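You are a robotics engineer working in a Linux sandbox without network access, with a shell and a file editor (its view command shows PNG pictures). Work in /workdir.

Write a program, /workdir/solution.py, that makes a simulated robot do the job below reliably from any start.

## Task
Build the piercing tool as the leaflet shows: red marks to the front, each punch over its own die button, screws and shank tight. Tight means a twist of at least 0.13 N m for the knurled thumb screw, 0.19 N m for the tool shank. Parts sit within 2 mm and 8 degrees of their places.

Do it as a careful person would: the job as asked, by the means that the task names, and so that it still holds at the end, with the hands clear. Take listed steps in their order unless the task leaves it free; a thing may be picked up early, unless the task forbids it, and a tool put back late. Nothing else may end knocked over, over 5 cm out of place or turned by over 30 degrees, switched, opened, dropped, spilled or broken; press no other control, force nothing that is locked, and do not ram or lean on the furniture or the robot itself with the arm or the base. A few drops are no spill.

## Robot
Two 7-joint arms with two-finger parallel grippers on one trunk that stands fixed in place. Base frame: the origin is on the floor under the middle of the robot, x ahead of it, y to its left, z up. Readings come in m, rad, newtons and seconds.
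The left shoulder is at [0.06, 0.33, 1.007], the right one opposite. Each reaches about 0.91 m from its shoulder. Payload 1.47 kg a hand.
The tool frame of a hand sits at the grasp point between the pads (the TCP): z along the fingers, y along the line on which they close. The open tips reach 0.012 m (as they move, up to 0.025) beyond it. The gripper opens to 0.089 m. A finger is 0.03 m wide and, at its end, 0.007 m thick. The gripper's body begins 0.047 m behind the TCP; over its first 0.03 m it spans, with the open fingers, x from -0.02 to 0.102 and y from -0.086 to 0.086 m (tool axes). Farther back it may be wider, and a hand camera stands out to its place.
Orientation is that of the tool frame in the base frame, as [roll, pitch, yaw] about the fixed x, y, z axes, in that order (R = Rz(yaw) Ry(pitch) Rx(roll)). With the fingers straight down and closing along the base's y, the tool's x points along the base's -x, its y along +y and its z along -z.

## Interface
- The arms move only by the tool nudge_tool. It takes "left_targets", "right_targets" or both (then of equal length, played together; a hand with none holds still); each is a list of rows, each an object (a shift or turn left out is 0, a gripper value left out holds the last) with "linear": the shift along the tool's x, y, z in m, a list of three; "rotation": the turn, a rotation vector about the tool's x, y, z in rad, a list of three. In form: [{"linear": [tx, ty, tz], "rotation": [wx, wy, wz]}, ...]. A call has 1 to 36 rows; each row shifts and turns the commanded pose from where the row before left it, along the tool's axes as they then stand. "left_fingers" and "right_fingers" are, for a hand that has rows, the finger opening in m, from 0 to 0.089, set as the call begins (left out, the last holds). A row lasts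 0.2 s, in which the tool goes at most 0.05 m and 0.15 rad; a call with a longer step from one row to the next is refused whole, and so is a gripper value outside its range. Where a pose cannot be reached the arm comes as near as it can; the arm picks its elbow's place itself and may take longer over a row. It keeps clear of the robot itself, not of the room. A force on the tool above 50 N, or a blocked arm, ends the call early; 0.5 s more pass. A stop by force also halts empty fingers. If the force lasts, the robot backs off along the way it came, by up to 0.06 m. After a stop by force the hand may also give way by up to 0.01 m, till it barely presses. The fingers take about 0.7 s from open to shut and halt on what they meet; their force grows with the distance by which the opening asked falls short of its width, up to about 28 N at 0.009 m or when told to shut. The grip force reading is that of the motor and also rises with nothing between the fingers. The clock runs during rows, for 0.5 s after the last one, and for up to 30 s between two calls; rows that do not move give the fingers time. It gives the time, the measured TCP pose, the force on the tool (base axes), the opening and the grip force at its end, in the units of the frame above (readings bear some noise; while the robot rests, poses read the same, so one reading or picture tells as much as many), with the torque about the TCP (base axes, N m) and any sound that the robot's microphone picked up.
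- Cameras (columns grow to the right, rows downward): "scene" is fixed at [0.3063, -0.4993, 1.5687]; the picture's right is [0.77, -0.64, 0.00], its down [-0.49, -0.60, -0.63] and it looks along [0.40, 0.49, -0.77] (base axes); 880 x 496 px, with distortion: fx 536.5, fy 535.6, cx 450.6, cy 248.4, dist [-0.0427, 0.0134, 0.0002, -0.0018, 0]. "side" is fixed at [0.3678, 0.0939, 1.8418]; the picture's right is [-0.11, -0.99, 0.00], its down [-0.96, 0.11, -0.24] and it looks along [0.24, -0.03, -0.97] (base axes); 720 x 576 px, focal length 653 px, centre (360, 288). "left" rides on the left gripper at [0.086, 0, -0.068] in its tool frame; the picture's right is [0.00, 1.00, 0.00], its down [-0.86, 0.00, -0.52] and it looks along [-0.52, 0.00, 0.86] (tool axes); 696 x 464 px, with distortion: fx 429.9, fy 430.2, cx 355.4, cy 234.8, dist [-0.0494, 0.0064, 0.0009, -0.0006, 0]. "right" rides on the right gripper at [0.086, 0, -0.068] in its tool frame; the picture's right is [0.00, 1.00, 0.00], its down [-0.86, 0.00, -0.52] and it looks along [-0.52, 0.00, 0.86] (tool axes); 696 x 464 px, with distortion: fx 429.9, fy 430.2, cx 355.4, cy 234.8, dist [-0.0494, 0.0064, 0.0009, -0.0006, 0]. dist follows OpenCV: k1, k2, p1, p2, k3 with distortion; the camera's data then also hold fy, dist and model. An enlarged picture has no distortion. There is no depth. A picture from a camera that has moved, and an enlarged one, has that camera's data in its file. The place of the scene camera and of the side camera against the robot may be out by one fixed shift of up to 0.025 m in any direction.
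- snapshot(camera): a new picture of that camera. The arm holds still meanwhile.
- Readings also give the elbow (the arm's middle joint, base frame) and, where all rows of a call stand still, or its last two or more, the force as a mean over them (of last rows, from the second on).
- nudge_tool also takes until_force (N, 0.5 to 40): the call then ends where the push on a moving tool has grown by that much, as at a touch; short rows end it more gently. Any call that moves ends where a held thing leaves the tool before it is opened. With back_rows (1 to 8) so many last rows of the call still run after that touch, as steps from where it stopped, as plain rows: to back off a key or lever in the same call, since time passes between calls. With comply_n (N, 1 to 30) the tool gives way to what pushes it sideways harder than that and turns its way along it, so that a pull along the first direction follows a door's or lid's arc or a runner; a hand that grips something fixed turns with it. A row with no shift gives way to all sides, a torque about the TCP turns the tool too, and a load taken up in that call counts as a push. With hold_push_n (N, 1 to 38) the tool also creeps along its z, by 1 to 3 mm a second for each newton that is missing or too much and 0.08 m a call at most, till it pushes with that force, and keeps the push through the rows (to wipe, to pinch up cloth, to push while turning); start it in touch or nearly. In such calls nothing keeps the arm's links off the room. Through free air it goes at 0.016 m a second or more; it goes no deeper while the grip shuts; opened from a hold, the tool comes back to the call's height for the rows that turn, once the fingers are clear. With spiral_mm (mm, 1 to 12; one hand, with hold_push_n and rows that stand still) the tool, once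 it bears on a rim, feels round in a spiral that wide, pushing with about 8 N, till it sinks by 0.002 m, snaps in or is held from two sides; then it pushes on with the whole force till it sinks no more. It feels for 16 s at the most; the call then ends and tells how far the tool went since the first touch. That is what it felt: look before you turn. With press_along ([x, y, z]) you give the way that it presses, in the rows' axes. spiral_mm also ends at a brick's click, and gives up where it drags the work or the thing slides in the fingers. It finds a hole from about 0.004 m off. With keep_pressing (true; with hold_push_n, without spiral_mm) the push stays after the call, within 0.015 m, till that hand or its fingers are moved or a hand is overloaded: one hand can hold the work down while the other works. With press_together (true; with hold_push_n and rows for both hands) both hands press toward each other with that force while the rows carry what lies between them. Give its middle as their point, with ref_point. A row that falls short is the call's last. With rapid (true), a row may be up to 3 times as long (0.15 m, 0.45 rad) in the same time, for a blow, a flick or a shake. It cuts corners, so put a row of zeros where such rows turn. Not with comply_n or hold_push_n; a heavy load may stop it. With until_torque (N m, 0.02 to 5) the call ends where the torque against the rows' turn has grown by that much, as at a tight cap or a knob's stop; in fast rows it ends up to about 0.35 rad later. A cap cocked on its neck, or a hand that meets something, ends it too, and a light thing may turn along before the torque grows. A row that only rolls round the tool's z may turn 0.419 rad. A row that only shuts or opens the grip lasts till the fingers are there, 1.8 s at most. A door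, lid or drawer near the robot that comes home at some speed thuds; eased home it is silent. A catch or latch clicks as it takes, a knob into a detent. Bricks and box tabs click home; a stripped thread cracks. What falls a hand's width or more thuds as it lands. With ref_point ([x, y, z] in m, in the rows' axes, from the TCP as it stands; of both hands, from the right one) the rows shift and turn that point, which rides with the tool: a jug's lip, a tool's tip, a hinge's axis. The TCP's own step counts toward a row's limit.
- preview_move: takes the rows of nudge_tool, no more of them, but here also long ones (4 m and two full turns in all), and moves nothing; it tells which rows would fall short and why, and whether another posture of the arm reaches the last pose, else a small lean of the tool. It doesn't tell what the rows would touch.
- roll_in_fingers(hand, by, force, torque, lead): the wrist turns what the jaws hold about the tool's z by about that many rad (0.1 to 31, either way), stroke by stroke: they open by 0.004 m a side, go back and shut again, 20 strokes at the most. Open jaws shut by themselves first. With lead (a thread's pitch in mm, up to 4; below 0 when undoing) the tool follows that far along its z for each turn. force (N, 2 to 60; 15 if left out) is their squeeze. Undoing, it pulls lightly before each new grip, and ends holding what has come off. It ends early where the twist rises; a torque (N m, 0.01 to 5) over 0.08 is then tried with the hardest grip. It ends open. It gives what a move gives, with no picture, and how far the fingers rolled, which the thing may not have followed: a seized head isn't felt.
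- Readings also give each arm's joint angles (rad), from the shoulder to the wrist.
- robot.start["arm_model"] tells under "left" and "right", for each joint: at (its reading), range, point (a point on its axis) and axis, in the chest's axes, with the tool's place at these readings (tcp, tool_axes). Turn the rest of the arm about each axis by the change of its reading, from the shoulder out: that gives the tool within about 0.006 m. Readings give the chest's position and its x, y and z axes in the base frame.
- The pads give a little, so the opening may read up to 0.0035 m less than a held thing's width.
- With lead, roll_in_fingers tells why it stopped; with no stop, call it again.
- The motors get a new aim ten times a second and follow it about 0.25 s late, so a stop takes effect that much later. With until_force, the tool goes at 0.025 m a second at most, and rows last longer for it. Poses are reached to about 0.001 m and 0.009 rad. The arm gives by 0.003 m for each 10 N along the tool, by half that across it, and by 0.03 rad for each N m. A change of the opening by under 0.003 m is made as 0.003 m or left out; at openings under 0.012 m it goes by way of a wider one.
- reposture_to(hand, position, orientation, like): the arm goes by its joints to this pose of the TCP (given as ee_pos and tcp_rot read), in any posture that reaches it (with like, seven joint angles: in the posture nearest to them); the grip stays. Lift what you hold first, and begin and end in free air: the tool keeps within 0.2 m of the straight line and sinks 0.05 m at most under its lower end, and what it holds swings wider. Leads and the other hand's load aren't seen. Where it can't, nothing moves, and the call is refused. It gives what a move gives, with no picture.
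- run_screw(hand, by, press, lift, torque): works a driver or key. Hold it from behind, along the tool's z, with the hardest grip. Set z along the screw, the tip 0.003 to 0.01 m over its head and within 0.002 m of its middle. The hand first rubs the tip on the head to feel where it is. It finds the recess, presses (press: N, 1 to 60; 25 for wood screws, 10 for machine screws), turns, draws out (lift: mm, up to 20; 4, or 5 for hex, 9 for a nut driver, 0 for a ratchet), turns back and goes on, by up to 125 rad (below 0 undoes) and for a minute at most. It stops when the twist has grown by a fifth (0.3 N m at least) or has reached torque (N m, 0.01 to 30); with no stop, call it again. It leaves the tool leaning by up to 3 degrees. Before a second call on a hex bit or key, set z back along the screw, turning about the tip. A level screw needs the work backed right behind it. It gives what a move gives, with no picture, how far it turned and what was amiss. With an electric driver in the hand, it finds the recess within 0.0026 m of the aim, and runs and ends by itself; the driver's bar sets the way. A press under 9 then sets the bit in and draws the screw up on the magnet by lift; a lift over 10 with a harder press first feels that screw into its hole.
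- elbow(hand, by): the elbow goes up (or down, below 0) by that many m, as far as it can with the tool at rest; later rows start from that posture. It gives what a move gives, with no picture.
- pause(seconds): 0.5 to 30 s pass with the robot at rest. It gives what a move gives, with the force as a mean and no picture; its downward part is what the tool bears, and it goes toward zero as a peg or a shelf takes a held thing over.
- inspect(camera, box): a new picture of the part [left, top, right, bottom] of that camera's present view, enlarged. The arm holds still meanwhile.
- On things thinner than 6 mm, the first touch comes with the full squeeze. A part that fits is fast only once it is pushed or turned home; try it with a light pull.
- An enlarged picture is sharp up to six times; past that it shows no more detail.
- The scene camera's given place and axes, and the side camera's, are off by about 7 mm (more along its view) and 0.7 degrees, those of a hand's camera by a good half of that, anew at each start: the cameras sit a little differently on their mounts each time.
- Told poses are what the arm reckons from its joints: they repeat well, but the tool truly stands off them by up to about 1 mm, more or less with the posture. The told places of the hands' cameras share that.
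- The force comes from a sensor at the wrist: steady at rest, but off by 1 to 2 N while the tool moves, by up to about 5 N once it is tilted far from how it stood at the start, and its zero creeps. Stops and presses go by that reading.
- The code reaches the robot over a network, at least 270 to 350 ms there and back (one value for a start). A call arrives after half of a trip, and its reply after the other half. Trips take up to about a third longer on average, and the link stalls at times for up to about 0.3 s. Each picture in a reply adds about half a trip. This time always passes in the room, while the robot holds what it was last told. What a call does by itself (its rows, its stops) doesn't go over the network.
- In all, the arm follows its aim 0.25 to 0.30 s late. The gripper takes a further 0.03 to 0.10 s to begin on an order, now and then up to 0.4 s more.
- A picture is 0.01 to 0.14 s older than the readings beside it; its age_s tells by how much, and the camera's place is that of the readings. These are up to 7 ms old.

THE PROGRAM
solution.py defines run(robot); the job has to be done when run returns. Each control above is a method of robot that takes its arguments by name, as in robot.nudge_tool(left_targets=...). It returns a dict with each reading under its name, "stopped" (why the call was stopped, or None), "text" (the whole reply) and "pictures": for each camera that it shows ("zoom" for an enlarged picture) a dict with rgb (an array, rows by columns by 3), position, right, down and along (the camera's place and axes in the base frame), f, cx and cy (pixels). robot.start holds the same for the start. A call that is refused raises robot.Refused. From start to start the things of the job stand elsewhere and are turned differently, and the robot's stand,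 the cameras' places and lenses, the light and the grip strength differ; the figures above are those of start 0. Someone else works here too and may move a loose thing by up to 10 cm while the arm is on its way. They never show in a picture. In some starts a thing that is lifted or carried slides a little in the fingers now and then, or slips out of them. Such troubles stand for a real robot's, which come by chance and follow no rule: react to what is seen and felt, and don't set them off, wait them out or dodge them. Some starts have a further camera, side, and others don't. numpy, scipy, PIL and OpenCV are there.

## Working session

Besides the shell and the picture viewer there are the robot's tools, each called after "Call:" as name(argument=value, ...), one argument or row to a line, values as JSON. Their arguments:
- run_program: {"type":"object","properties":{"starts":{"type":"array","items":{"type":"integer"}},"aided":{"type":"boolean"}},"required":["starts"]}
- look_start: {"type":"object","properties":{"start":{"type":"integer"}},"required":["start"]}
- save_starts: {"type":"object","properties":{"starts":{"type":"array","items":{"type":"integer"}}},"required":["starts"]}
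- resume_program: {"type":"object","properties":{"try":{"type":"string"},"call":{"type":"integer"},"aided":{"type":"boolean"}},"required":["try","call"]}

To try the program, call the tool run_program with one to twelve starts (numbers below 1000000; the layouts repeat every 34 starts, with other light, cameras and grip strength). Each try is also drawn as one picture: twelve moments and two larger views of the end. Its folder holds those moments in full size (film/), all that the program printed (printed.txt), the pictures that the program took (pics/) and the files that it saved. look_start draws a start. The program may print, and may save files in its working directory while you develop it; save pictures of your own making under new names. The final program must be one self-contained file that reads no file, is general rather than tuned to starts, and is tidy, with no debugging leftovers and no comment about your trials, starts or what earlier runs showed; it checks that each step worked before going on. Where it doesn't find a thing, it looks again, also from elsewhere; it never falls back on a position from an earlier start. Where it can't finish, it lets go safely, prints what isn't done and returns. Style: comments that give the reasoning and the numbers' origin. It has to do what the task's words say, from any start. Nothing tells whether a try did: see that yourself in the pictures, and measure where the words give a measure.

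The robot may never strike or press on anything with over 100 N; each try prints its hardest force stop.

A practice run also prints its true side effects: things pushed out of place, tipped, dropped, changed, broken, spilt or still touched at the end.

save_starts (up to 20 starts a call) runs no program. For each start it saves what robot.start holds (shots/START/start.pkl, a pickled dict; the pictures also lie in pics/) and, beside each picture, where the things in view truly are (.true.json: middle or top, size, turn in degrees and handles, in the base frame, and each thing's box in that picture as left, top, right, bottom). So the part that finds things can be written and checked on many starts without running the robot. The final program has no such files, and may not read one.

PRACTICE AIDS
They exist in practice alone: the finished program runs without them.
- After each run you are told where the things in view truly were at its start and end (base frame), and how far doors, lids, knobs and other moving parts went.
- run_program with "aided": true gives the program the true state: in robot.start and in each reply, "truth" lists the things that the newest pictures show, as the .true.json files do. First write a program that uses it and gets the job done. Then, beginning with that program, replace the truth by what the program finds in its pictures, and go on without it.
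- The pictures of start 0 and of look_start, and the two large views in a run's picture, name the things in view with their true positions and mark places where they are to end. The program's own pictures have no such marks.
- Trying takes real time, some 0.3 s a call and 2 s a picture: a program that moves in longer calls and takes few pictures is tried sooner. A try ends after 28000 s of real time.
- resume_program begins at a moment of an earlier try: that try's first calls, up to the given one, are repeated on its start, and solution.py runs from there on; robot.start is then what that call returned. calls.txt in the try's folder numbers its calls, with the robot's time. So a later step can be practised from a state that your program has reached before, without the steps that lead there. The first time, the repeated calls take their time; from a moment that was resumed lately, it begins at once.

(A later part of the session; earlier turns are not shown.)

```bash
cd /workdir; cat src/f_scene.py src/g_plans.py
```

```text
# ---------------------------------------------------------------- the scene
# Where a part is to be put: as in Part, and with no guide for a bare spot.
Place = namedtuple('Place', 'frame guide entry drop')


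class Scene:
    """What is known of the table and of the things on it."""

    def __init__(self):
        self.parts = leaflet_steps()
        fixtures = [Thing(*named) for named in (('base', BASE), ('tray', TRAY), ('rack', RACK),
                                                ('stand', STAND), ('leaflet', LEAFLET))]
        self.things = {thing.name: thing for thing in fixtures + self.parts}
        self.base = self.things['base']
        # Till the base has told the table's height, the usual one of a bench serves.
        self.table = 0.74

    def solids(self, *without):
        return [solid for thing in self.things.values() if thing not in without for solid in thing.solids]

    def screens(self, *without):
        """What blocks the view: the solids, a little lower, so that parts flush with them still show."""
        return [Solid(solid.frame, solid.half - EZ * 1.5 * MM, solid.round) for solid in self.solids(*without)]

    def relief(self, *without):
        return Relief(self.solids(*without), self.table)

    def skyline(self, *without):
        """The relief to travel over, as if the tallest loose thing could be anywhere."""
        # That is a spring on the tray; before the survey, reckon with the pillars' height.
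        known = self.things['tray'].frame is not None
        floor = TRAY_HEIGHT + 56 if known else BASE_HEIGHT + PILLAR_HEIGHT
        return Relief(self.solids(*without), self.table + floor * MM)

    def seat_of(self, part):
        """Where a part belongs, going by the thing that it is lined up with."""
        guide = self.things[part.guide]
        frame = guide.frame @ (part.seat if guide is self.base else inverse(guide.seat) @ part.seat)
        return Place(frame, guide, part.entry, part.drop)

    def tray_place(self, part):
        tray, place = self.things['tray'], TRAY_PLACES[part.name]
        return Place(tray.frame @ at_mm(*place), tray, -place[2] * MM, -place[2] * MM / 2)

    def is_seated(self, part):
        """Whether a part's frame is at its seat, or down the thread from there, as nearly as pictures can tell."""
        step = difference(self.seat_of(part).frame, part.frame)
        return (np.hypot(*step[:2]) < 2 * MM and -part.thread - 3 * MM < step[2] < 2.5 * MM
                and tilt_of(part.frame) < 4 * DEG and abs(wrap(step[5], 2 * np.pi / part.turns)) < 8 * DEG)

    def candidates(self, views, plans, shape, doubt, hidden_by=(), count=3, guesses=()):
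        """Poses of a shape that the pictures bear out, the best first, each with its likeness."""
        yaws = np.arange(-180, 0 if shape.mark is None else 180, 4) * DEG
        guesses = [*guesses] + [frame for plan in plans for frame in plan.matches(shape, yaws, count)]
        frames = [fit(views, shape, frame, SEARCH, doubt, hidden_by).frame for frame in guesses]
        return sorted(((likeness(views, shape, frame, hidden_by), frame) for frame in frames),
                      key=lambda match: -match[0])

    def find_base(self, views):
        for lift in (0, -0.03, 0.03):
            plan = Plan(views, self.table + BASE_HEIGHT * MM + lift)
            score, frame = self.candidates(views, [plan], BASE, LEVEL)[0]
            if score > 0.5:
                self.base.frame = frame
                return True
        return False

    def find_plates(self, views, plates):
        """Give each plate the place that suits it best, and no place to two of them."""
        # Their tops are about 13 mm above the table, or 27 mm on the rails.
        plans = [Plan(views, self.table + height * MM) for height in (13, 27)]
        matches = [(score, frame, plate) for plate in plates for score, frame in
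                   self.candidates(views, plans, plate.shape, (0.01,) * 3 + (0.3, 0.15, 0.1))]
        for plate in plates:
            plate.frame = None
        for score, frame, plate in sorted(matches, key=lambda match: -match[0]):
            taken = any(apart(frame, part.frame)[0] < 30 * MM for part in self.parts if part.frame is not None)
            if plate.frame is None and score > 0.35 and not taken:
                plate.frame = frame

    def find_tray(self, views):
        """Find the tray, and with it the small parts that still wait on it."""
        tray = self.things['tray']
        plan = Plan(views, self.table + TRAY_HEIGHT * MM)
        score, frame = self.candidates(views, [plan], TRAY, (0.01, 0.01, 0.001, 1e-4, 1e-4, 0.1))[0]
        if score < 0.5:
            return

        def springs_show(way):
            tops = carry(way, np.array([np.add(place, (10, 0, 54)) * MM for name, place in TRAY_PLACES.items()
                                        if 'spring' in name]))
            return sum((hues(view.colours(tops))[:, WARM] * view.sees(tops)).sum() for view in views)
        # Its outline is the same both ways round; the yellow springs tell the rear.
        tray.frame = max((frame, frame @ at_mm(yaw=np.pi)),
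                         key=springs_show if tray.frame is None else lambda way: -apart(way, tray.frame)[1])
        for part in self.parts:
            if part.on_tray:
                part.frame = self.tray_place(part).frame

    def find_fixtures(self, views):
        """Find the things that the hands only have to keep clear of."""
        plates = [solid for part in self.parts for solid in part.solids]
        plan, on_table = Plan(views, self.table + 4 * MM), (0.01, 0.01, 0.001, 1e-4, 1e-4, 0.1)
        # Plates may hide most of the rack; the packing plate waits on its front end.
        packing = self.things['packing plate'].frame
        guesses = [] if packing is None else [on_floor(packing, self.table) @ at_mm(y=128)]
        self.things['rack'].frame = self.candidates(views, [plan], RACK, on_table, plates, 8, guesses)[0][1]
        backing = self.things['backing plate'].frame
        if backing is not None:
            under = on_floor(backing, self.table)
            self.things['stand'].frame = fit(views, STAND, under, SEARCH, np.divide(on_table, 3), plates).frame
        feet = plan.matches(LEAFLET, np.arange(-130, -50, 1.5) * DEG)
        self.things['leaflet'].frame = next((foot for foot in feet if foot[0, 3] > self.base.frame[0, 3]), None)

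    def expected(self, part):
        """Poses that a part may well have: where it was, in its seat or stuck on the way in, or on the tray."""
        seat = self.seat_of(part)
        frames = [shifted(seat.frame, EZ * height) for height in np.arange(-part.thread, seat.entry, 5 * MM)]
        if not part.is_plate and self.things['tray'].frame is not None:
            frames.append(self.tray_place(part).frame)
        return frames + [part.frame] * (part.frame is not None)

    def rate(self, views, part, guesses, blurs):
        """Fit a part from each guess. Returns scores and poses, the best first.

        What floats, or is sunk in other things, scores less, unless the part is expected there.
        """
        relief, hidden, expected = self.relief(part), self.screens(part), np.array(self.expected(part))
        doubt = (0.01,) * 3 + (0.2,) * 3 if part.is_plate else (5 * MM, 5 * MM, 1.5 * MM, 0.05, 0.05, 0.2)
        rated = []
        for guess in guesses:
            frame = fit(views, part.shape, guess, blurs, spread_about(guess, part.shape.middle, doubt), hidden).frame
            amiss = abs(relief.rise(frame, part.shape.skin, 0))
            if tilt_of(frame) < 15 * DEG and np.linalg.norm(expected[:, :3, 3] - frame[:3, 3], axis=1).min() < 4 * MM:
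                amiss = 0
            rated.append((likeness(views, part.shape, frame, hidden) - np.clip(50 * amiss - 0.15, 0, 0.35), frame))
        return sorted(rated, key=lambda match: -match[0])

    def suspects(self, view, part):
        """Where one wide picture suggests that a moved or fallen part may be, the likeliest first."""
        guesses = self.expected(part)
        if part.is_plate:
            # On the table, on rails, on the base or across the pins.
            for height in (13, 27, 40, 60):
                guesses += Plan([view], self.table + height * MM).matches(part.shape, np.arange(0, 360, 4) * DEG)
        else:
            relief, hidden = self.relief(part), self.solids(part)
            for tilt in (90, 0 if part.stands else 180):
                posture = part.posture(tilt)
                height = carry(posture, part.shape.middle)[2] * (1 if tilt == 90 else 2)
                plan = Plan([view], height, relief, hidden)
                guesses += plan.matches(part.shape, np.arange(0, 360, 7.5 if tilt else 90) * DEG, 30, posture)
        return self.rate([view], part, guesses, SEARCH)


# ---------------------------------------------------------------- planning
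# On each side, the fingers come down past a part with this much room, and let go by that much.
ROOM, RELEASE = 4 * MM, 2.5 * MM
# The cost of a hand that clears its surroundings sideways by no more than so many mm.
TIGHTNESS = {7: 0, 4: 0.5, 2: 2, 1: 6}
# A part is set down on the way if that saves more than this.
DETOUR = 6
# How far a part may slide down in the fingers and still be held.
SLIDE = 20 * MM
# The turn that finishes a threaded part; no stroke is shorter.
LAST_STROKE = 45 * DEG
# For pushing: the shut hand, its fingertips, and the axes that it may have.
SHUT_HAND = hand_points(0)
FINGERTIPS = np.vstack([solid.surface(3 * MM) for solid in finger_solids(0)[:6]])
POKING = leaning(AZIMUTHS[::3, None], np.array([-35, -20, 0, 20, 35, 45, 53]) * DEG).reshape(-1, 3, 3)

# tool: the hand's pose in the part's frame. drop: how far above the place the hand has to stop.
Carry = namedtuple('Carry', 'cost arm tool width place drop')
# way: the hand's shifts, step by step. end: where that should leave the part.
Push = namedtuple('Push', 'cost arm tool way end')
Stroke = namedtuple('Stroke', 'cost arm tool width angle')


def cheapest(plans):
    return min((plan for plan in plans if np.isfinite(plan.cost)), key=lambda plan: plan.cost, default=None)


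def strain(arm, tools, rise=0.1):
    """The cost of tool poses for an arm's last joint, for its reach there and that much higher, and for the fence."""
    spare = np.minimum(arm.spare_reach(tools), arm.spare_reach(shifted(tools, EZ * rise)))
    twist, room = np.abs(arm.twist(tools)), arm.fence_room(tools)
    cost = (np.maximum(35 * MM - np.array([spare, room]), 0) ** 2).sum(0) / (14 * MM) ** 2 + (twist / (100 * DEG)) ** 4
    return np.where((spare > 4 * MM) & (room > 0) & (twist < 158 * DEG) & (tools[..., 2, 2] < -0.4), cost, np.inf)


def crowding(relief, tools, points, allowed=0.0):
    """The cost of tool poses for want of room, and how far they must stay above their places."""
    costs, rises = np.full(len(tools), np.inf), np.zeros(len(tools))
    left = np.arange(len(tools))
    for clearance, tightness in TIGHTNESS.items():
        rise = np.maximum(relief.rise(tools[left], points, clearance) + 0.9 * MM, 0)
        cost = np.where(rise <= allowed, tightness + rise / (6 * MM), np.inf)
        better = cost < costs[left]
        costs[left[better]], rises[left[better]] = cost[better], rise[better]
        left = left[costs[left] > tightness]
    return costs, rises


class Planner:
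    """Ways to move one part, with all else as it stands.

    Costs come as arrays by arm, azimuth and grip. held: the grip that a hand has on it now.
    """

    def __init__(self, arms, scene, part, held=None):
        self.arms, self.scene, self.part, self.relief = arms, scene, part, scene.relief(part)
        self.held, self.upright = held, tilt_of(part.frame) < 30 * DEG
        tools, widths, costs = zip(*part.grips + part.side_grips * (not self.upright) + [held] * bool(held))
        self.tools = pose(axes=turn(np.outer(AZIMUTHS, EZ)))[:, None] @ np.array(tools)
        self.widths, self.costs = np.array(widths), np.transpose(costs)
        # Turning a part that fits several ways round is stepping through the azimuths. A profile
        # is kept the way round that it came, as long as that is known.
        price = 4 if 1 < part.turns < ROUND and not (part.is_plate or part.fallen) else 0.2
        self.steps = {step: price * (step > 0) for step in range(0, ROUND, ROUND // part.turns)}

    def holding(self, frame, room=ROOM, drop=0.0, rise=None, every=1):
        """For the part at that pose: the costs of every so many grips, and how far it must stay above."""
        tools, suited = frame @ self.tools, np.isfinite(self.costs) & (np.arange(len(self.widths)) % every == 0)
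        costs, rises = np.full((2,) + suited.shape, np.inf), np.zeros(suited.shape)
        # Unless told otherwise, it has to be lifted over the pillars.
        rise = rise or self.scene.base.frame[2, 3] + (PILLAR_HEIGHT + 12) * MM + SLIDE - frame[2, 3]
        costs[:, suited] = [strain(arm, tools[suited], rise) for arm in self.arms]
        for width in np.unique(self.widths[np.isfinite(costs).any((0, 1))]):
            chosen = np.isfinite(costs).any(0) & (self.widths == width)
            crowded, rises[chosen] = crowding(self.relief, tools[chosen], hand_points(width, width + 2 * room), drop)
            costs[:, chosen] += crowded
        return costs, rises

    def any_turn(self, putting):
        return np.min([np.roll(putting, -step, 1) + price for step, price in self.steps.items()], 0)

    def carry(self, taking, place, putting, rises):
        """The best single grip, given the costs at both ends."""
        plans = []
        for step, price in self.steps.items():
            total = self.costs + taking + np.roll(putting, -step, 1) + price
            arm, row, column = np.unravel_index(total.argmin(), total.shape)
            turned = place._replace(frame=place.frame @ at_mm(yaw=AZIMUTHS[step]))
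            plans.append(Carry(total.min(), self.arms[arm], self.tools[row, column], self.widths[column],
                               turned, rises[(row + step) % ROUND, column]))
        return min(plans, key=lambda plan: plan.cost)

    def next_move(self, regrip=False):
        """The plan for the part's next move. regrip: the grip that it is held by will not do for the seat."""
        seat = self.scene.seat_of(self.part)
        seating, rises = self.holding(seat.frame, RELEASE, seat.drop)
        if self.held:
            taking = np.full(seating.shape, np.inf)
            taking[[bool(arm.load) for arm in self.arms], 0, -1] = 0
            seating[..., -1] += np.inf if regrip else 0
        else:
            taking = self.holding(self.part.frame)[0]
        plans = [self.carry(taking, seat, seating, rises)]
        # No detour can do better than the cheapest grips at both ends.
        if plans[0].cost < min((self.costs + seating).min() + taking.min(), seating.min() + 3) + DETOUR:
            return plans[0]
        if np.isfinite(taking).any():
            stops = [(place, *self.holding(place.frame, ROOM, place.drop)) for place in self.resting_places()]
            # What is still to come after each stop, by way of one more stop at the most.
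            onward = self.any_turn(seating)
            for _ in range(2):
                rest = [DETOUR + np.where(rises > 0, np.inf, self.costs + costs + onward).min()
                        for _, costs, rises in stops]
                onward = np.min([onward] + [self.any_turn(stop[1]) + cost for stop, cost in zip(stops, rest)], 0)
            plans += [self.carry(taking, place, costs + min(cost, 100 if self.held else np.inf), rises)
                      for (place, costs, rises), cost in zip(stops, rest)]
        # A plate is pushed first if that makes it so much easier to take.
        at_once = 2 * (self.costs + taking).min() if cheapest(plans) else np.inf
        if self.part.is_plate and not self.held and at_once > 2.5 * DETOUR:
            plans = [push for push in self.first_pushes() if push.cost < at_once] or plans
        if cheapest(plans) is None:
            raise Trouble('no hand can get at it')
        return cheapest(plans)

    def resting_places(self):
        """Places to leave the part for a new grip: upright, or on its side if it has fallen."""
        part = self.part
        if part.stands:
            # A squat part stays upright after a short drop.
            drop = 7 * MM if part.shape.middle[2] < 7 * MM and not self.upright else 0
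            yield from self.free_spots(pose(), np.arange(0, 360 / part.turns, 15 if part.is_plate else 30), drop)
        else:
            yield self.scene.tray_place(part)
        if not self.upright and not part.is_plate:
            roll = np.arctan2(part.frame[2, 1], -part.frame[2, 0]) / DEG * (abs(part.frame[2, 2]) < 0.7)
            yield from self.free_spots(part.posture(90, roll), range(0, 360, 30), 4 * MM)

    def free_spots(self, posture, yaws, drop):
        """Free, level places near the robot, on the table or for a plate on rails: a few for each yaw."""
        scene, part = self.scene, self.part
        supports = [scene.things['rack'], scene.things['stand']] * part.is_plate
        support = Relief([solid for thing in supports for solid in thing.solids], scene.table)
        others = scene.relief(part, *supports)
        points = np.unique(carry(posture, part.shape.skin) * [1, 1, 0], axis=0)
        # The table's front edge is 0.225 m before the base's middle. A part that can roll is left well inside.
        front, left = scene.base.frame[:2, 3] + [-0.215 if part.is_plate else -0.16, FENCE - 30 * MM]
        spots = np.array(list(product(np.arange(front, front + 0.2, 0.01), np.arange(left - 0.9, left, 0.01), [0])))
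        for yaw in np.multiply(yaws, DEG):
            places = pose(spots, turn(yaw * EZ))
            corners = spots[:, None] + carry(at_mm(yaw=yaw) @ posture, part.shape.hull)
            places = places[(corners[..., 0].min(1) > front) & (corners[..., 1].max(1) < left)]
            places = places[others.rise(places, points, 12 if part.is_plate else 35) < scene.table + MM]
            # It lies firmly if each of its outer quarters is borne at the same height.
            places[:, 2, 3] = support.rise(places, points, 4)
            for signs in product((-1, 1), repeat=2):
                quarter = (points[:, :2] * signs > 0.3 * points[:, :2].max(0)).all(1)
                places = places[support.rise(places, points[quarter], 0) > -MM] if part.is_plate else places
            # The nearest ones for the left arm, for both, and for the right.
            for y in (0.35, 0.2, 0.05, -0.25):
                if len(places):
                    place = places[np.linalg.norm(places[:, :2, 3] - [0.2, y], axis=1).argmin()]
                    places = places[np.linalg.norm(places[:, :3, 3] - place[:3, 3], axis=1) > 0.05]
                    yield Place(place @ posture, None, 0.0, drop)

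    def pokes(self, frame, point, ahead):
        """The few best ways to stand the shut fingertips just outside a plate's side, at that point of its top edge."""
        tips = FINGERTIPS @ np.swapaxes(POKING, 1, 2)
        tools = []
        for height in (self.scene.table + 3 * MM, point[2] - 4.5 * MM):
            rise = height - tips[..., 2].min(1)
            lead = np.where(tips[..., 2] + rise[:, None] < point[2] + 2 * MM, tips @ ahead, -np.inf).argmax(1)
            place = point - 5 * MM * ahead - tips[np.arange(len(tips)), lead]
            tools.append(pose(np.c_[place[:, :2], rise], POKING))
        tools = np.concatenate(tools)
        # A low, upright finger pushes best.
        costs = (np.array([strain(arm, tools) for arm in self.arms]) + 3 + 2 * tools[:, 2, 2]
                 + 2 * (np.arange(len(tools)) >= len(POKING)) + (tools[:, 2, 0] < 0))
        chosen = np.isfinite(costs).any(0)
        around = Relief([solid.moved(frame) for solid in self.part.shape.solids], 0.0)
        costs[:, chosen] += np.maximum(*[crowding(relief, tools[chosen], SHUT_HAND)[0] for relief in (self.relief, around)])
        best = np.column_stack(np.unravel_index(costs.argsort(None)[:4], costs.shape))
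        return [(costs[arm, tool], self.arms[arm], tools[tool]) for arm, tool in best if np.isfinite(costs[arm, tool])]

    def pushes(self, frame):
        """Ways to slide a plate from that pose, with the shut fingertips against one of its sides.

        Friction under it resists turning as if it acted at about 0.7 of the way to the
        corners. So a push at a point of the plate moves it along an arc.
        """
        body, table = self.part.shape.solids[0], self.scene.table
        points, floor = body.surface(6 * MM), on_floor(frame, table)
        sunk = max(self.relief.rise(frame, points, 0), 0)
        limits = self.scene.base.frame[:2, 3] + [-0.17, FENCE - 60 * MM]
        for heading, share in product(np.arange(4) * 90 * DEG, (-0.75, -0.4, 0, 0.4, 0.75)):
            ahead, aside = turn(heading * EZ)[:, :2].T
            contact = (share * aside - ahead + 2 * EZ) * body.half
            pokes = self.pokes(frame, carry(frame, contact), floor[:3, :3] @ ahead)
            for force in [ahead + slant * aside for slant in (-0.25, 0, 0.25) if pokes]:
                spin = np.cross(contact, force)[2] / (0.7 * np.hypot(*body.half[:2])) ** 2
                scale = 10 * MM / np.linalg.norm(force + spin * np.cross(EZ, contact))
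                step, frames = floor @ pose(scale * force, turn(scale * spin * EZ)) @ inverse(floor), [frame]
                while len(frames) < 14 and abs(len(frames) * scale * spin) < 70 * DEG:
                    moved = step @ frames[-1]
                    # A leaning plate rides up on what it leans on; any higher step stops it.
                    rise = self.relief.rise(moved, points, 1) - sunk
                    if rise > 4.5 * MM or moved[0, 3] < limits[0] or moved[1, 3] > max(limits[1], frame[1, 3]):
                        break
                    frames.append(shifted(moved, EZ * max(rise, 0)))
                way = np.array([carry(moved, contact) - carry(frame, contact) for moved in frames]) * [1, 1, 0]
                way[1:] += 5 * MM * floor[:3, :3] @ ahead
                costs = []
                for cost, arm, tool in pokes:
                    hands = pose(tool[:3, 3] + way, tool[:3, :3])
                    costs.append(cost + np.maximum.accumulate(
                        strain(arm, hands) + crowding(self.relief, hands, SHUT_HAND)[0]))
                for count in range(2, len(frames), 2):
                    cost, (_, arm, tool) = min(zip(np.array(costs)[:, count], pokes), key=lambda pair: pair[0])
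                    # Pushed off what it leans on, it falls flat.
                    flat = on_floor(frames[count], table)
                    end = flat if self.relief.rise(flat, points, 0) < MM else frames[count]
                    if np.isfinite(cost):
                        yield Push(DETOUR + cost / 2 + 0.2 * count, arm, inverse(frame) @ tool, way[:count + 1], end)

    def first_pushes(self):
        """Pushes that leave the plate where it can be taken, at once or after two more at the most."""
        grips = self.tools[np.isfinite(self.costs)][::5]

        def promise(chain):
            tools = chain[2] @ grips
            return chain[0] - 100 * max(np.minimum(arm.spare_reach(tools), arm.fence_room(tools)).max()
                                        for arm in self.arms)
        # A chain is its cost, its first push and the pose that it ends at; of those that end alike, one is kept.
        chains, seen = [(0, None, self.part.frame)], set()
        for _ in range(3):
            longer = sorted(((cost + push.cost, first or push, push.end) for cost, first, frame in chains
                             for push in self.pushes(frame)), key=lambda chain: -chain[0])
            cells = {tuple(np.rint([*chain[2][:2, 3] / (15 * MM), yaw_of(chain[2]) / (10 * DEG)])): chain
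                     for chain in longer}
            chains = [chain for cell, chain in cells.items() if cell not in seen]
            seen.update(cells)
            plans = [first._replace(cost=DETOUR + cost + 2 * (self.costs + self.holding(frame, every=5)[0]).min())
                     for cost, first, frame in chains]
            if cheapest(plans):
                break
            chains = sorted(chains, key=promise)[:20]
        return plans

    def stroke(self, seat):
        """The best way to turn a threaded part clockwise, right down to its seat."""
        steps = np.arange(ROUND // 2 + 1)
        costs = 0.5 * self.costs + self.holding(seat, rise=35 * MM)[0]
        # A stroke is as good as the worst of its poses, and short ones cost time.
        total = np.maximum.accumulate([np.roll(costs, step, 1) for step in steps])[1:]
        total += 12 / AZIMUTHS[steps[1:], None, None, None]
        total[AZIMUTHS[steps[1:]] < LAST_STROKE] = np.inf
        step, arm, row, column = np.unravel_index(total.argmin(), total.shape)
        if np.isinf(total.min()):
            raise Trouble('no hand has room to turn it')
        return Stroke(total.min(), self.arms[arm], self.tools[row, column], self.widths[column], AZIMUTHS[step + 1])
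```

```bash
cd /workdir; cat src/h_job.py
```

```text
# ---------------------------------------------------------------- the job
# Spots on the table (m, ahead and left of the base) from whose pictures each arm maps its side.
MAP_SPOTS = {'left': [(-0.07, 0.35), (0.11, 0.35), (0.13, 0.07), (-0.08, 0.07)],
             'right': [(-0.07, -0.27), (0.11, -0.23), (0, -0.05)]}


def centred(in_hand, shape):
    """A part's pose in the hand once the pads have closed: between them, and upright to their line."""
    up, middle = in_hand[:3, 2], carry(in_hand, shape.middle)
    in_hand = turned_about(in_hand, middle, np.cross(up, unit(up * [1, 0, 1])))
    return shifted(in_hand, -EY * in_hand[1, 3])


class Job:
    def __init__(self, robot):
        self.robot, self.scene = robot, Scene()
        self.arms = self.right, self.left = Arm(robot, 'right'), Arm(robot, 'left')
        # arm: the one at work. held: the part that it holds, and in_hand: that part's pose in its tool frame.
        self.arm, self.held, self.in_hand = self.right, None, None
        # How much has gone wrong with the present part.
        self.troubles = 0

    # ---- getting about

    def hand_and_load(self, *gaps, slide=0.0):
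        points = [hand_points(*gaps)]
        if self.held:
            points += [carry(self.in_hand, self.held.shape.skin - EZ * share * slide) for share in (0, 1)]
        return np.vstack(points)

    def travel(self, arm, goal, fingers=None):
        """Take a hand, and what it holds, over everything to a safe height above goal."""
        other = self.right if arm is self.left else self.left
        parking = goal is arm.park
        if not other.parked and not parking:
            self.travel(other, other.park)
        # There is room under a load for it to slide down in the fingers.
        points = self.hand_and_load(arm.gap, fingers or arm.gap, slide=SLIDE)
        skyline, self.arm = self.scene.skyline(self.held), arm
        rise = max(0, skyline.rise(goal, points, 12) + 12 * MM)
        goal = shifted(goal, EZ * rise)
        arm.tidy()
        path = arm.route(goal, skyline, points, rise)
        if path is None:
            # Sort the arm's posture out where there is room to swing, and set out from there.
            note('no route', arm.joints, fs(goal))
            roomy = pose([0.55, 0.22 * arm.side, 1.02], arm.aim[:3, :3])
            if not arm.parked:
                arm.follow(arm.route(roomy, skyline, points) or arm.path_over(roomy, skyline, points))
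            arm.straighten()
            path = arm.route(goal, skyline, points, rise)
            if path is None:
                raise Trouble(f'the {arm.name} hand has no way to get there')
        arm.parked = False
        # A small error in the aim's turn grows with the way, so a second move may be needed.
        if not arm.follow(path, fingers=fingers) and apart(arm.tool, goal)[0] > (20 if parking else 2) * MM:
            arm.move(goal)
        if arm.stopped or apart(arm.tool, goal)[0] > (20 if parking else 4) * MM:
            raise Trouble(f'the {arm.name} hand did not get where it should ({arm.stopped})')
        arm.parked = parking

    def withdraw(self, arm, clear_of):
        """Draw an empty hand up along its pads, that far, and on till it is above everything."""
        up = EZ - arm.tool[2, 1] * arm.tool[:3, 1]
        clear = shifted(arm.aim, up * clear_of)
        high = shifted(clear, EZ * max(0, self.scene.skyline().rise(clear, hand_points(OPEN), 12) + 5 * MM))
        arm.follow(arm.path(arm.aim, clear, 0.5) + arm.path(clear, high) + [high])

    def view_from(self, arm, target, distance, swing=0, lean=31):
        """Point an empty hand's camera at target, or as near to it as the fence and the reach allow."""
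        target = np.minimum(target, [np.inf, arm.fence - BULGE - 5 * MM, np.inf])
        for lean in range(lean, 80, 3):
            goal = arm.viewpoint(target, distance, swing * DEG, lean * DEG)
            if arm.spare_reach(goal) > 20 * MM:
                break
        self.travel(arm, goal, OPEN)

    # ---- taking stock

    def overlook(self, arm, spot):
        target = np.r_[spot, self.scene.table]
        self.view_from(arm, target, 0.38, -arm.bearing(target) / DEG, 38 if spot[0] > 0.75 else 31)
        return arm.look()

    def survey(self):
        """Map the table with both hand cameras, and find out on the way just how these are mounted."""
        scene, views, bases = self.scene, [], []
        for arm in self.arms:
            arm.straighten()
        # The base comes first, for it tells where the table lies.
        if not any(scene.find_base([self.overlook(self.right, (0.7, y))]) for y in (0.03, 0.17, -0.11, 0.1, -0.25)):
            raise Trouble('the base was not found')
        for arm in self.arms:
            arm.fence = scene.base.frame[1, 3] + FENCE
            wide, close = [self.overlook(arm, scene.base.frame[:2, 3] + spot) for spot in MAP_SPOTS[arm.name]], []
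            for x, y, swing, lean in ((60, 0, 35, 31), (0, 25, 0, 55), (-60, 0, -30, 31), (0, -35, 0, 12)):
                target = carry(scene.base.frame, np.array([x * arm.side, y, 0]) * MM)
                self.view_from(arm, target, 0.27, swing * arm.side, lean)
                close.append(arm.look())
            arm.trim(wide + close)
            scene.base.frame = calibrate(close + wide[-1:], scene.base.frame)
            views += wide
            bases.append(scene.base.frame)
        for arm, base in zip(self.arms, bases):
            arm.offsets['base'] = inverse(scene.base.frame) @ base
        scene.table = scene.base.frame[2, 3] - BASE_HEIGHT * MM
        scene.find_plates(views, [part for part in scene.parts if part.is_plate])
        scene.find_tray(views)
        scene.find_fixtures(views)

    def find(self, part):
        """Look for a part: first where it was last known to be, then farther and farther from there."""
        scene = self.scene
        last = (scene.base if part.frame is None else part).middle[:2]
        spots = scene.base.frame[:2, 3] + (MAP_SPOTS['left'] + MAP_SPOTS['right'] + [(-0.12, 0.42), (-0.12, -0.42)])
        for spot in [last] + sorted(spots, key=lambda spot: np.linalg.norm(spot - last)):
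            arm = min(self.arms, key=lambda arm: np.linalg.norm(spot - arm.shoulder[:2]) - 0.04 * (arm is self.arm))
            self.view_from(arm, np.r_[spot, scene.table], 0.33)
            view = arm.look()
            note('wide', spot, view=view)
            if part.on_tray:
                scene.find_tray([view])
            suspects, closer = scene.suspects(view, part), []
            while suspects and suspects[0][0] > 0.3 and len(closer) < 6:
                here = carry(suspects[0][1], part.shape.middle)
                near = [np.linalg.norm(carry(frame, part.shape.middle) - here) < 15 * MM for _, frame in suspects]
                zoom = arm.look(carry(suspects[0][1], part.shape.hull), 20 * MM)
                closer.append(scene.rate([zoom], part, [match[1] for match in compress(suspects, near)], SEARCH[2:])[0])
                note('suspect', round(suspects[0][0], 2), round(closer[-1][0], 2), fs(closer[-1][1]), view=zoom, shape=part.shape, frame=closer[-1][1], hidden=scene.screens(part))
                suspects = list(compress(suspects, np.logical_not(near)))
            for score, frame in sorted(closer, key=lambda match: -match[0])[:2]:
                if score > 0.45 and self.make_sure(part, frame):
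                    return
        part.frame = None
        raise Trouble('it was not found')

    def make_sure(self, part, frame):
        """Look at a suspect closely from three places, and tell which way up and round it lies."""
        scene, middle, views = self.scene, carry(frame, part.shape.middle), []
        arm = min(self.arms, key=lambda arm: np.linalg.norm(middle - arm.shoulder) - 0.04 * (arm is self.arm))
        for aside, lean in ((-0.07, 31), (0.07, 31), (0, 55)):
            self.view_from(arm, middle + aside * EY, 0.25 if part.is_plate else 0.2, 0, lean)
            views.append(arm.look(carry(frame, part.shape.hull), 15 * MM))
        guesses = [frame]
        if not part.is_plate:
            guesses = [turned_about(frame, middle, flip * frame[:3, 0]) @ at_mm(yaw=roll * DEG)
                       for flip in (0, np.pi) for roll in np.arange(0, 360 / part.turns, 15)]
        score, frame = scene.rate(views, part, guesses, SEARCH[2:] + (0.2,))[0]
        for view in views: note('sure', round(score, 2), fs(frame), view=view, shape=part.shape, frame=frame, hidden=scene.screens(part))
        if score < 0.45:
            return False
        if not part.is_plate:
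            # Its height is better known from what it rests on.
            rise = scene.relief(part).rise(frame, part.shape.skin, 0)
            frame = shifted(frame, EZ * rise * (abs(rise) < 2.5 * MM))
        part.fallen |= tilt_of(frame) > 30 * DEG
        if part.on_tray and part.frame is not None and apart(frame, part.frame)[0] > 4 * MM:
            part.on_tray = False
        part.frame = frame
        return True

    # ---- taking a part

    def rise_over(self, part, tool, gap):
        """How far a hand must rise from that pose to be well clear of the part."""
        top = carry(part.frame, part.shape.hull)[:, 2].max()
        return max(top - carry(tool, hand_points(gap))[:, 2].min(), 0) + 12 * MM

    def sight(self, part, arm, slack):
        """Measure a part that should be where it was last seen, to within slack."""
        hidden = self.scene.screens(part)
        view = arm.look(carry(part.frame, part.shape.hull), 12 * MM)
        doubt = (3 * MM,) * 3 + (2 * DEG,) * 3 if part.is_plate else (
            3 * MM, 3 * MM, 0.7 * MM, 0.3 * DEG, 0.3 * DEG, 2 * DEG)
        doubt = spread_about(part.frame, part.shape.middle, doubt)
        frame = fit([view], part.shape, part.frame, SEARCH[2:] + (0.2,), doubt, hidden).frame
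        score = likeness([view], part.shape, frame, hidden, 0.1)
        note('seen', ds(part.frame, frame), round(score, 2), view=view, shape=part.shape, frame=frame, hidden=hidden)
        # A part in plain view scores 0.7 to 0.9. After a search it is known to be there, however it is lit.
        if score < (0.25 if self.troubles else 0.45) or apart(part.frame, frame)[0] > slack:
            raise Trouble('it is not where it was')
        part.frame = frame

    def reach_for(self, part, arm, tool, gap):
        """Bring the open hand to that pose in the part's frame, with two looks on the way down."""
        self.travel(arm, part.frame @ tool, OPEN)
        self.sight(part, arm, 8 * MM)
        # The pads keep their distance from a tilted part if they come down in their own plane.
        goal = part.frame @ tool
        up = EZ - goal[2, 1] * goal[:3, 1]
        rise = up / up[2] * self.rise_over(part, goal, gap)
        arm.set_fingers(gap)
        arm.move(shifted(goal, rise), 0.6)
        self.sight(part, arm, 5 * MM)
        goal = part.frame @ tool
        near = shifted(goal, 0.8 * rise)
        if arm.follow([near] + arm.path(near, goal) + [goal], until_force=8) and apart(arm.tool, goal)[0] > 3 * MM:
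            raise Trouble('something is in the way of the fingers')
        note('down', ds(goal, arm.tool), arm.force, arm.stopped and arm.stopped[:20])

    def take(self, part, plan):
        arm = plan.arm
        self.reach_for(part, arm, plan.tool, plan.width + 2 * ROOM)
        in_hand = centred(inverse(arm.tool) @ part.frame, part.shape)
        arm.set_fingers(0)
        note('shut', arm.force, arm.gap)
        if abs(arm.gap - plan.width) > 2.5 * MM:
            raise Trouble('the fingers did not close on it as they should')
        arm.load, self.held, self.in_hand, part.on_tray = arm.gap, part, in_hand, False
        if arm.lift(25 * MM, until_force=25):
            raise Trouble('it is caught on something')

    def let_go(self, arm, frame):
        """Open the fingers a little, leaving the part at frame, and draw the hand up."""
        part, width = self.held, arm.load
        arm.load, self.held, part.frame = None, None, frame
        # Openings under 12 mm would go by way of a wider one.
        arm.set_fingers(max(width + 2 * RELEASE, 13 * MM))
        self.withdraw(arm, self.rise_over(part, arm.tool, width))

    def measure_held(self, arm, view):
        """Find the held part in a picture. It may have slid down between the pads, or swung about them."""
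        part, hidden = self.held, self.scene.screens(self.held)
        was = view.tool @ self.in_hand
        pinch = carry(view.tool, EZ * (tip_reach(arm.gap) - 4 * MM))
        doubt = spread_in(self.in_hand, (1 * MM, 0.5 * MM, 1 * MM, 0.3 * DEG, 2 * DEG, 0.5 * DEG))

        def merit(found):
            """A change has to show plainly, all the more if it is not straight down."""
            shift = carry(found.frame, part.shape.middle) - carry(was, part.shape.middle)
            changed_ = np.linalg.norm(shift) > 1.7 * MM or apart(was, found.frame)[1] > 3 * DEG
            return found.support - 0.07 * changed_ - min(40 * np.hypot(*shift[:2]), 0.1)
        starts = [(slide, 0, SEARCH[4:]) for slide in np.arange(0, SLIDE + 3 * MM, 3 * MM)]
        starts += product((0, 6 * MM, 12 * MM), np.array([0, -7, 7, -15, 15]) * DEG, [SEARCH[1:]])
        found = max((fit([view], part.shape, shifted(turned_about(was, pinch, swing * view.tool[:3, 1]), -EZ * slide),
                         blurs + (0.2,), doubt, hidden) for slide, swing, blurs in starts), key=merit)
        note('held', ds(was, found.frame), round(found.support, 2), view=view, shape=part.shape, frame=found.frame, hidden=hidden)
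        if found.support < 0.3:
            raise Trouble('it cannot be made out between the fingers')
        part.frame, self.in_hand = found.frame, inverse(view.tool) @ found.frame

    # ---- moving it to a better place

    def set_down(self, part, plan):
        arm, place = plan.arm, plan.place.frame
        self.travel(arm, place @ inverse(self.in_hand))
        with suppress(Trouble):
            self.measure_held(arm, arm.look(carry(arm.tool @ self.in_hand, part.shape.hull), 25 * MM))
        goal = place @ inverse(self.in_hand)
        arm.move(shifted(goal, EZ * 30 * MM), 0.6)
        end = plan.drop if plan.drop > 0.5 * MM else -5 * MM
        heights = [*np.arange(26, 8, -4) * MM, *np.arange(8 * MM, end, -MM), end, end]
        arm.follow([shifted(goal, EZ * height) for height in heights], until_force=10)
        rest = arm.tool @ self.in_hand
        note('set down', ds(place, rest), arm.force, arm.stopped and arm.stopped[:20])
        self.let_go(arm, shifted(rest, EZ * (place[2, 3] - rest[2, 3])))
        if rest[2, 3] > place[2, 3] + plan.drop + 4 * MM:
            raise Trouble('it came to rest on something')

    def push(self, part, plan):
        arm = plan.arm
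        self.reach_for(part, arm, plan.tool, 0)
        path = [shifted(arm.aim, shift) for shift in plan.way[1:]]
        arm.follow(path + path[-1:], until_force=25)
        note('pushed', arm.force, arm.stopped)
        part.frame = plan.end
        # Back off before rising, so that the tips do not lift its edge.
        arm.move(shifted(arm.aim, 3 * MM * unit(plan.way[-2] - plan.way[-1])), until_force=10)
        self.withdraw(arm, 30 * MM)
        self.find(part)

    # ---- putting it in

    def line_up(self, part, plan):
        """Measure the held part and its guide in one picture; returns where its place then is."""
        arm, (goal, guide, entry, _) = plan.arm, plan.place
        mouth = carry(shifted(goal, EZ * entry), part.shape.hull * [1, 1, 0])
        view = arm.look(np.vstack([carry(arm.tool @ self.in_hand, part.shape.hull), mouth]),
                        (50 if part.is_plate else 22) * MM)
        self.measure_held(arm, view)
        if np.any(apart(self.in_hand, inverse(plan.tool)) > (4 * MM, 5 * DEG)):
            raise Trouble('it has moved in the fingers')
        # What this picture does not tell is left as the arm has seen it before.
        doubt = (1 * MM, 1 * MM, 0.5 * MM, 1e-4, 1e-4, 0.3 * DEG)
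        found = fit([view], guide.shape, guide.frame @ arm.offsets.setdefault(guide.name, pose()),
                    SEARCH[3:] + (0.2,), doubt, self.scene.solids(guide))
        if found.support > 0.4:
            arm.offsets[guide.name] = inverse(guide.frame) @ found.frame
        note('guide', ds(guide.frame, found.frame), round(found.support, 2), view=view, shape=guide.shape, frame=found.frame, hidden=self.scene.solids(guide))
        return guide.frame @ arm.offsets[guide.name] @ inverse(guide.frame) @ goal

    def insert(self, part, plan):
        arm, entry, relief = plan.arm, plan.place.entry, self.scene.relief(part)

        def height():
            return (arm.tool @ self.in_hand)[2, 3] - goal[2, 3]

        def hover(offset=pose()):
            tool = shifted(goal @ offset, EZ * (entry + 3 * MM)) @ inverse(self.in_hand)
            arm.settle(tool, carry(self.in_hand, part.leading), 0.3 * MM,
                       lambda aside: relief.rise(aside, self.hand_and_load(arm.gap), 2) < 0)
        self.travel(arm, shifted(plan.place.frame, EZ * entry) @ inverse(self.in_hand))
        goal = self.line_up(part, plan)
        arm.move(shifted(goal, EZ * (entry + 10 * MM)) @ inverse(self.in_hand), 0.6)
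        # The chamfers catch within about 1 mm. If two measured tries fail, try in a ring round
        # the spot; a profile that has fallen is tried a little turned, too.
        offsets = [at_mm(yaw=yaw * DEG) for yaw in (6, -6, 12, -12, 18, -18) if part.fallen and part.turns < ROUND]
        offsets += [pose(turn(bearing * DEG * EZ) @ EX * 1.4 * MM) for bearing in range(0, 360, 60)]
        for offset in [None, None] + offsets:
            if offset is None:
                hover()
                goal = self.line_up(part, plan)
                miss = carry(arm.tool @ self.in_hand, part.leading) - carry(goal, part.leading)
                note('miss', ds(goal, arm.tool @ self.in_hand))
                if np.hypot(*miss[:, :2].T).max() > 0.45 * MM:
                    hover()
            else:
                hover(offset)
            # Slowly where it may meet something: at the mouth and at the bottom.
            end, heights = plan.drop if plan.drop > 0.5 * MM else -2 * MM, [height()]
            while heights[-1] > end:
                slow = heights[-1] > entry - 3 * MM or heights[-1] < end + 6 * MM
                heights.append(max(end, heights[-1] - (1.3 if slow else 4) * MM))
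            arm.follow([shifted(arm.aim, EZ * (h - heights[0])) for h in heights[1:] + [end]], until_force=12)
            note('went to', ds(goal, arm.tool @ self.in_hand), arm.force, arm.stopped and arm.stopped[:20])
            if height() < max(plan.drop + 2 * MM, entry - 8 * MM):
                break
            arm.lift(entry + 3 * MM - height())
        else:
            raise Trouble('it does not go in')
        self.let_go(arm, plan.place.frame)

    def height_of(self, part, arm, heights):
        """Which of these heights above its frame a picture shows a part at, more exactly; None if at none."""
        hidden = self.scene.screens(part)
        view = arm.look(carry(part.frame, part.shape.hull), 15 * MM + max(heights) / 3)
        doubt = (0.7 * MM, 0.7 * MM, 2 * MM, 0.3 * DEG, 0.3 * DEG, DEG)
        fits = [fit([view], part.shape, shifted(part.frame, EZ * height), SEARCH[3:] + (0.2,), doubt, hidden)
                for height in heights]
        # A picture from above tells heights poorly, so another than the expected one has to show plainly.
        found = max(fits, key=lambda found: found.support + 0.1 * (found is fits[0]))
        shift, score = (found.frame - part.frame)[:3, 3], likeness([view], part.shape, found.frame, hidden, 0.1)
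        note('placed', ds(part.frame, found.frame), round(score, 2), [round(f.support, 2) for f in fits[:5]], view=view, shape=part.shape, frame=found.frame, hidden=hidden)
        return shift[2] if score > 0.4 and np.hypot(*shift[:2]) < 2.5 * MM else None

    def check_seated(self, part, arm):
        height = self.height_of(part, arm, np.arange(0, part.entry, 4 * MM))
        if height is None or height > 2.5 * MM:
            raise Trouble('it is not seen in its seat')

    def tighten(self, part):
        """Run a threaded part down in strokes, till the wrist feels more than the twist asked for."""
        seat = shifted(self.scene.seat_of(part).frame, -EZ * part.thread)
        stroke = Planner(self.arms, self.scene, part).stroke(seat)
        arm, gap, firm = stroke.arm, stroke.width + 2 * ROOM, 0
        note('strokes', stroke.cost, arm.name, stroke.angle / DEG, np.arcsin(stroke.tool[2, 0]) / DEG, stroke.tool[:3, 3] * 1e3)
        part.frame = pose(part.frame[:3, 3], seat[:3, :3])
        self.reach_for(part, arm, stroke.tool, gap)

        def swing(start, end, pace=1.0):
            """Poses between two angles, clockwise from the start of a stroke."""
            angles = start + (end - start) * np.r_[eased(abs(end - start) / 0.145 / pace), 1]
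            return [pose(part.frame[:3, 3], turn(-angle * EZ) @ seat[:3, :3]) @ stroke.tool for angle in angles]
        # The threads are about five turns long.
        for count in range(int(8 * 2 * np.pi / stroke.angle)):
            arm.set_fingers(0)
            if abs(arm.gap - stroke.width) > 2.5 * MM:
                raise Trouble('the fingers did not close on it as they should')
            if firm == 2:
                # A stop by torque swings the hand back, so the last stroke has none, and lets go while it turns.
                arm.follow(swing(0, 0.85 * LAST_STROKE, 0.6))
                note('last stroke', arm.force, arm.torque)
                arm.follow(swing(0.85 * LAST_STROKE, LAST_STROKE, 0.3), fingers=gap)
                return self.withdraw(arm, self.rise_over(part, arm.tool, gap))
            stop = arm.follow(swing(0, stroke.angle), until_torque=1.08 * part.twist)
            angle = np.pi / 2 - wrap(yaw_of(arm.tool @ inverse(seat @ stroke.tool)) + np.pi / 2)
            # The pull that ends on letting go shows where the axis truly is: the arm gives 0.15 mm for each newton.
            pull = arm.force
            arm.set_fingers(gap)
            note('stroke %d turned %.0f' % (count, angle / DEG), pull - arm.force, part.frame[:3, 3] * 1e3, stop and stop[:50])
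            part.frame = shifted(part.frame, (pull - arm.force) * [0.07 * MM, 0.07 * MM, 0])
            arm.follow(swing(angle, 0))
            if stop or count % 3 == 2:
                part.frame = shifted(part.frame, EZ * (self.height_of(part, arm, [0]) or 0))
                part.frame[2, 3] = max(part.frame[2, 3], seat[2, 3])
                arm.follow(swing(0, 0))
            # It is tight if it is right down and two strokes in a row have met the twist.
            firm = firm + 1 if 'torque' in (stop or '') and part.frame[2, 3] < seat[2, 3] + 2.5 * MM else 0
        raise Trouble('it does not get tight')

    # ---- the whole

    def plan(self, part, regrip=False):
        held = self.held and Grip(inverse(self.in_hand), self.arm.load, np.zeros(ROUND))
        return Planner(self.arms, self.scene, part, held).next_move(regrip)

    def advance(self, part):
        """Make the next move with a part."""
        if not part.seated:
            # A grip that has failed twice is changed.
            plan = self.plan(part, regrip=self.troubles % 3 == 2)
            note(part.name, desc(plan, part))
            if isinstance(plan, Push):
                return self.push(part, plan)
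            if not self.held:
                self.take(part, plan)
            if plan.place.guide is None:
                return self.set_down(part, plan)
            self.insert(part, plan)
            if plan.place.guide.name != part.guide:
                return
            self.check_seated(part, plan.arm)
            part.seated = True
        if part.twist:
            self.tighten(part)
        part.done = True

    def take_stock(self, part):
        """After trouble: see whether the part is still in the hand, and else where it is."""
        arm = self.arm
        if self.held:
            part.frame, arm.load = arm.tool @ self.in_hand, None
            arm.set_fingers(0)
            if arm.gap > 5 * MM:
                arm.load = arm.gap
                return
            self.held = None
        if not arm.parked:
            arm.set_fingers(max(arm.gap + 2 * RELEASE, 13 * MM))
            self.withdraw(arm, 30 * MM)
        self.find(part)
        part.seated = self.scene.is_seated(part)
        if part.seated:
            seat = self.scene.seat_of(part).frame
            part.frame = shifted(seat, EZ * np.clip(part.frame[2, 3] - seat[2, 3], -part.thread, 0))

    def fit_part(self, part):
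        self.troubles, unsure = 0, part.frame is None
        for _ in range(16):
            try:
                if unsure:
                    self.take_stock(part)
                unsure = False
                self.advance(part)
            except (Trouble, self.robot.Refused) as trouble:
                print(f'{part.name}: {trouble}')
                note('TROUBLE', part.name, trouble)
                self.troubles, unsure = self.troubles + 1, True
            if part.done or self.troubles > 7:
                break
        return part.done

    def stand_clear(self):
        """Put down what is still held and take the hands away."""
        if self.held:
            with suppress(Trouble, self.robot.Refused):
                plan = self.plan(self.held, regrip=True)
                (self.insert if plan.place.guide else self.set_down)(self.held, plan)
        with suppress(Trouble, self.robot.Refused):
            self.travel(self.arm, self.arm.park)


def run(robot):
    job = Job(robot)
    try:
        job.survey()
        # Each step rests on those before it, so the first that fails ends the work.
        all(job.fit_part(part) for part in job.scene.parts)
    except (Trouble, robot.Refused) as trouble:
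        print(f'Stopped: {trouble}')
    job.stand_clear()
    undone = [part.name for part in job.scene.parts if not part.done]
    print('Not done: ' + ', '.join(undone) if undone else 'The piercing tool is built.')
```

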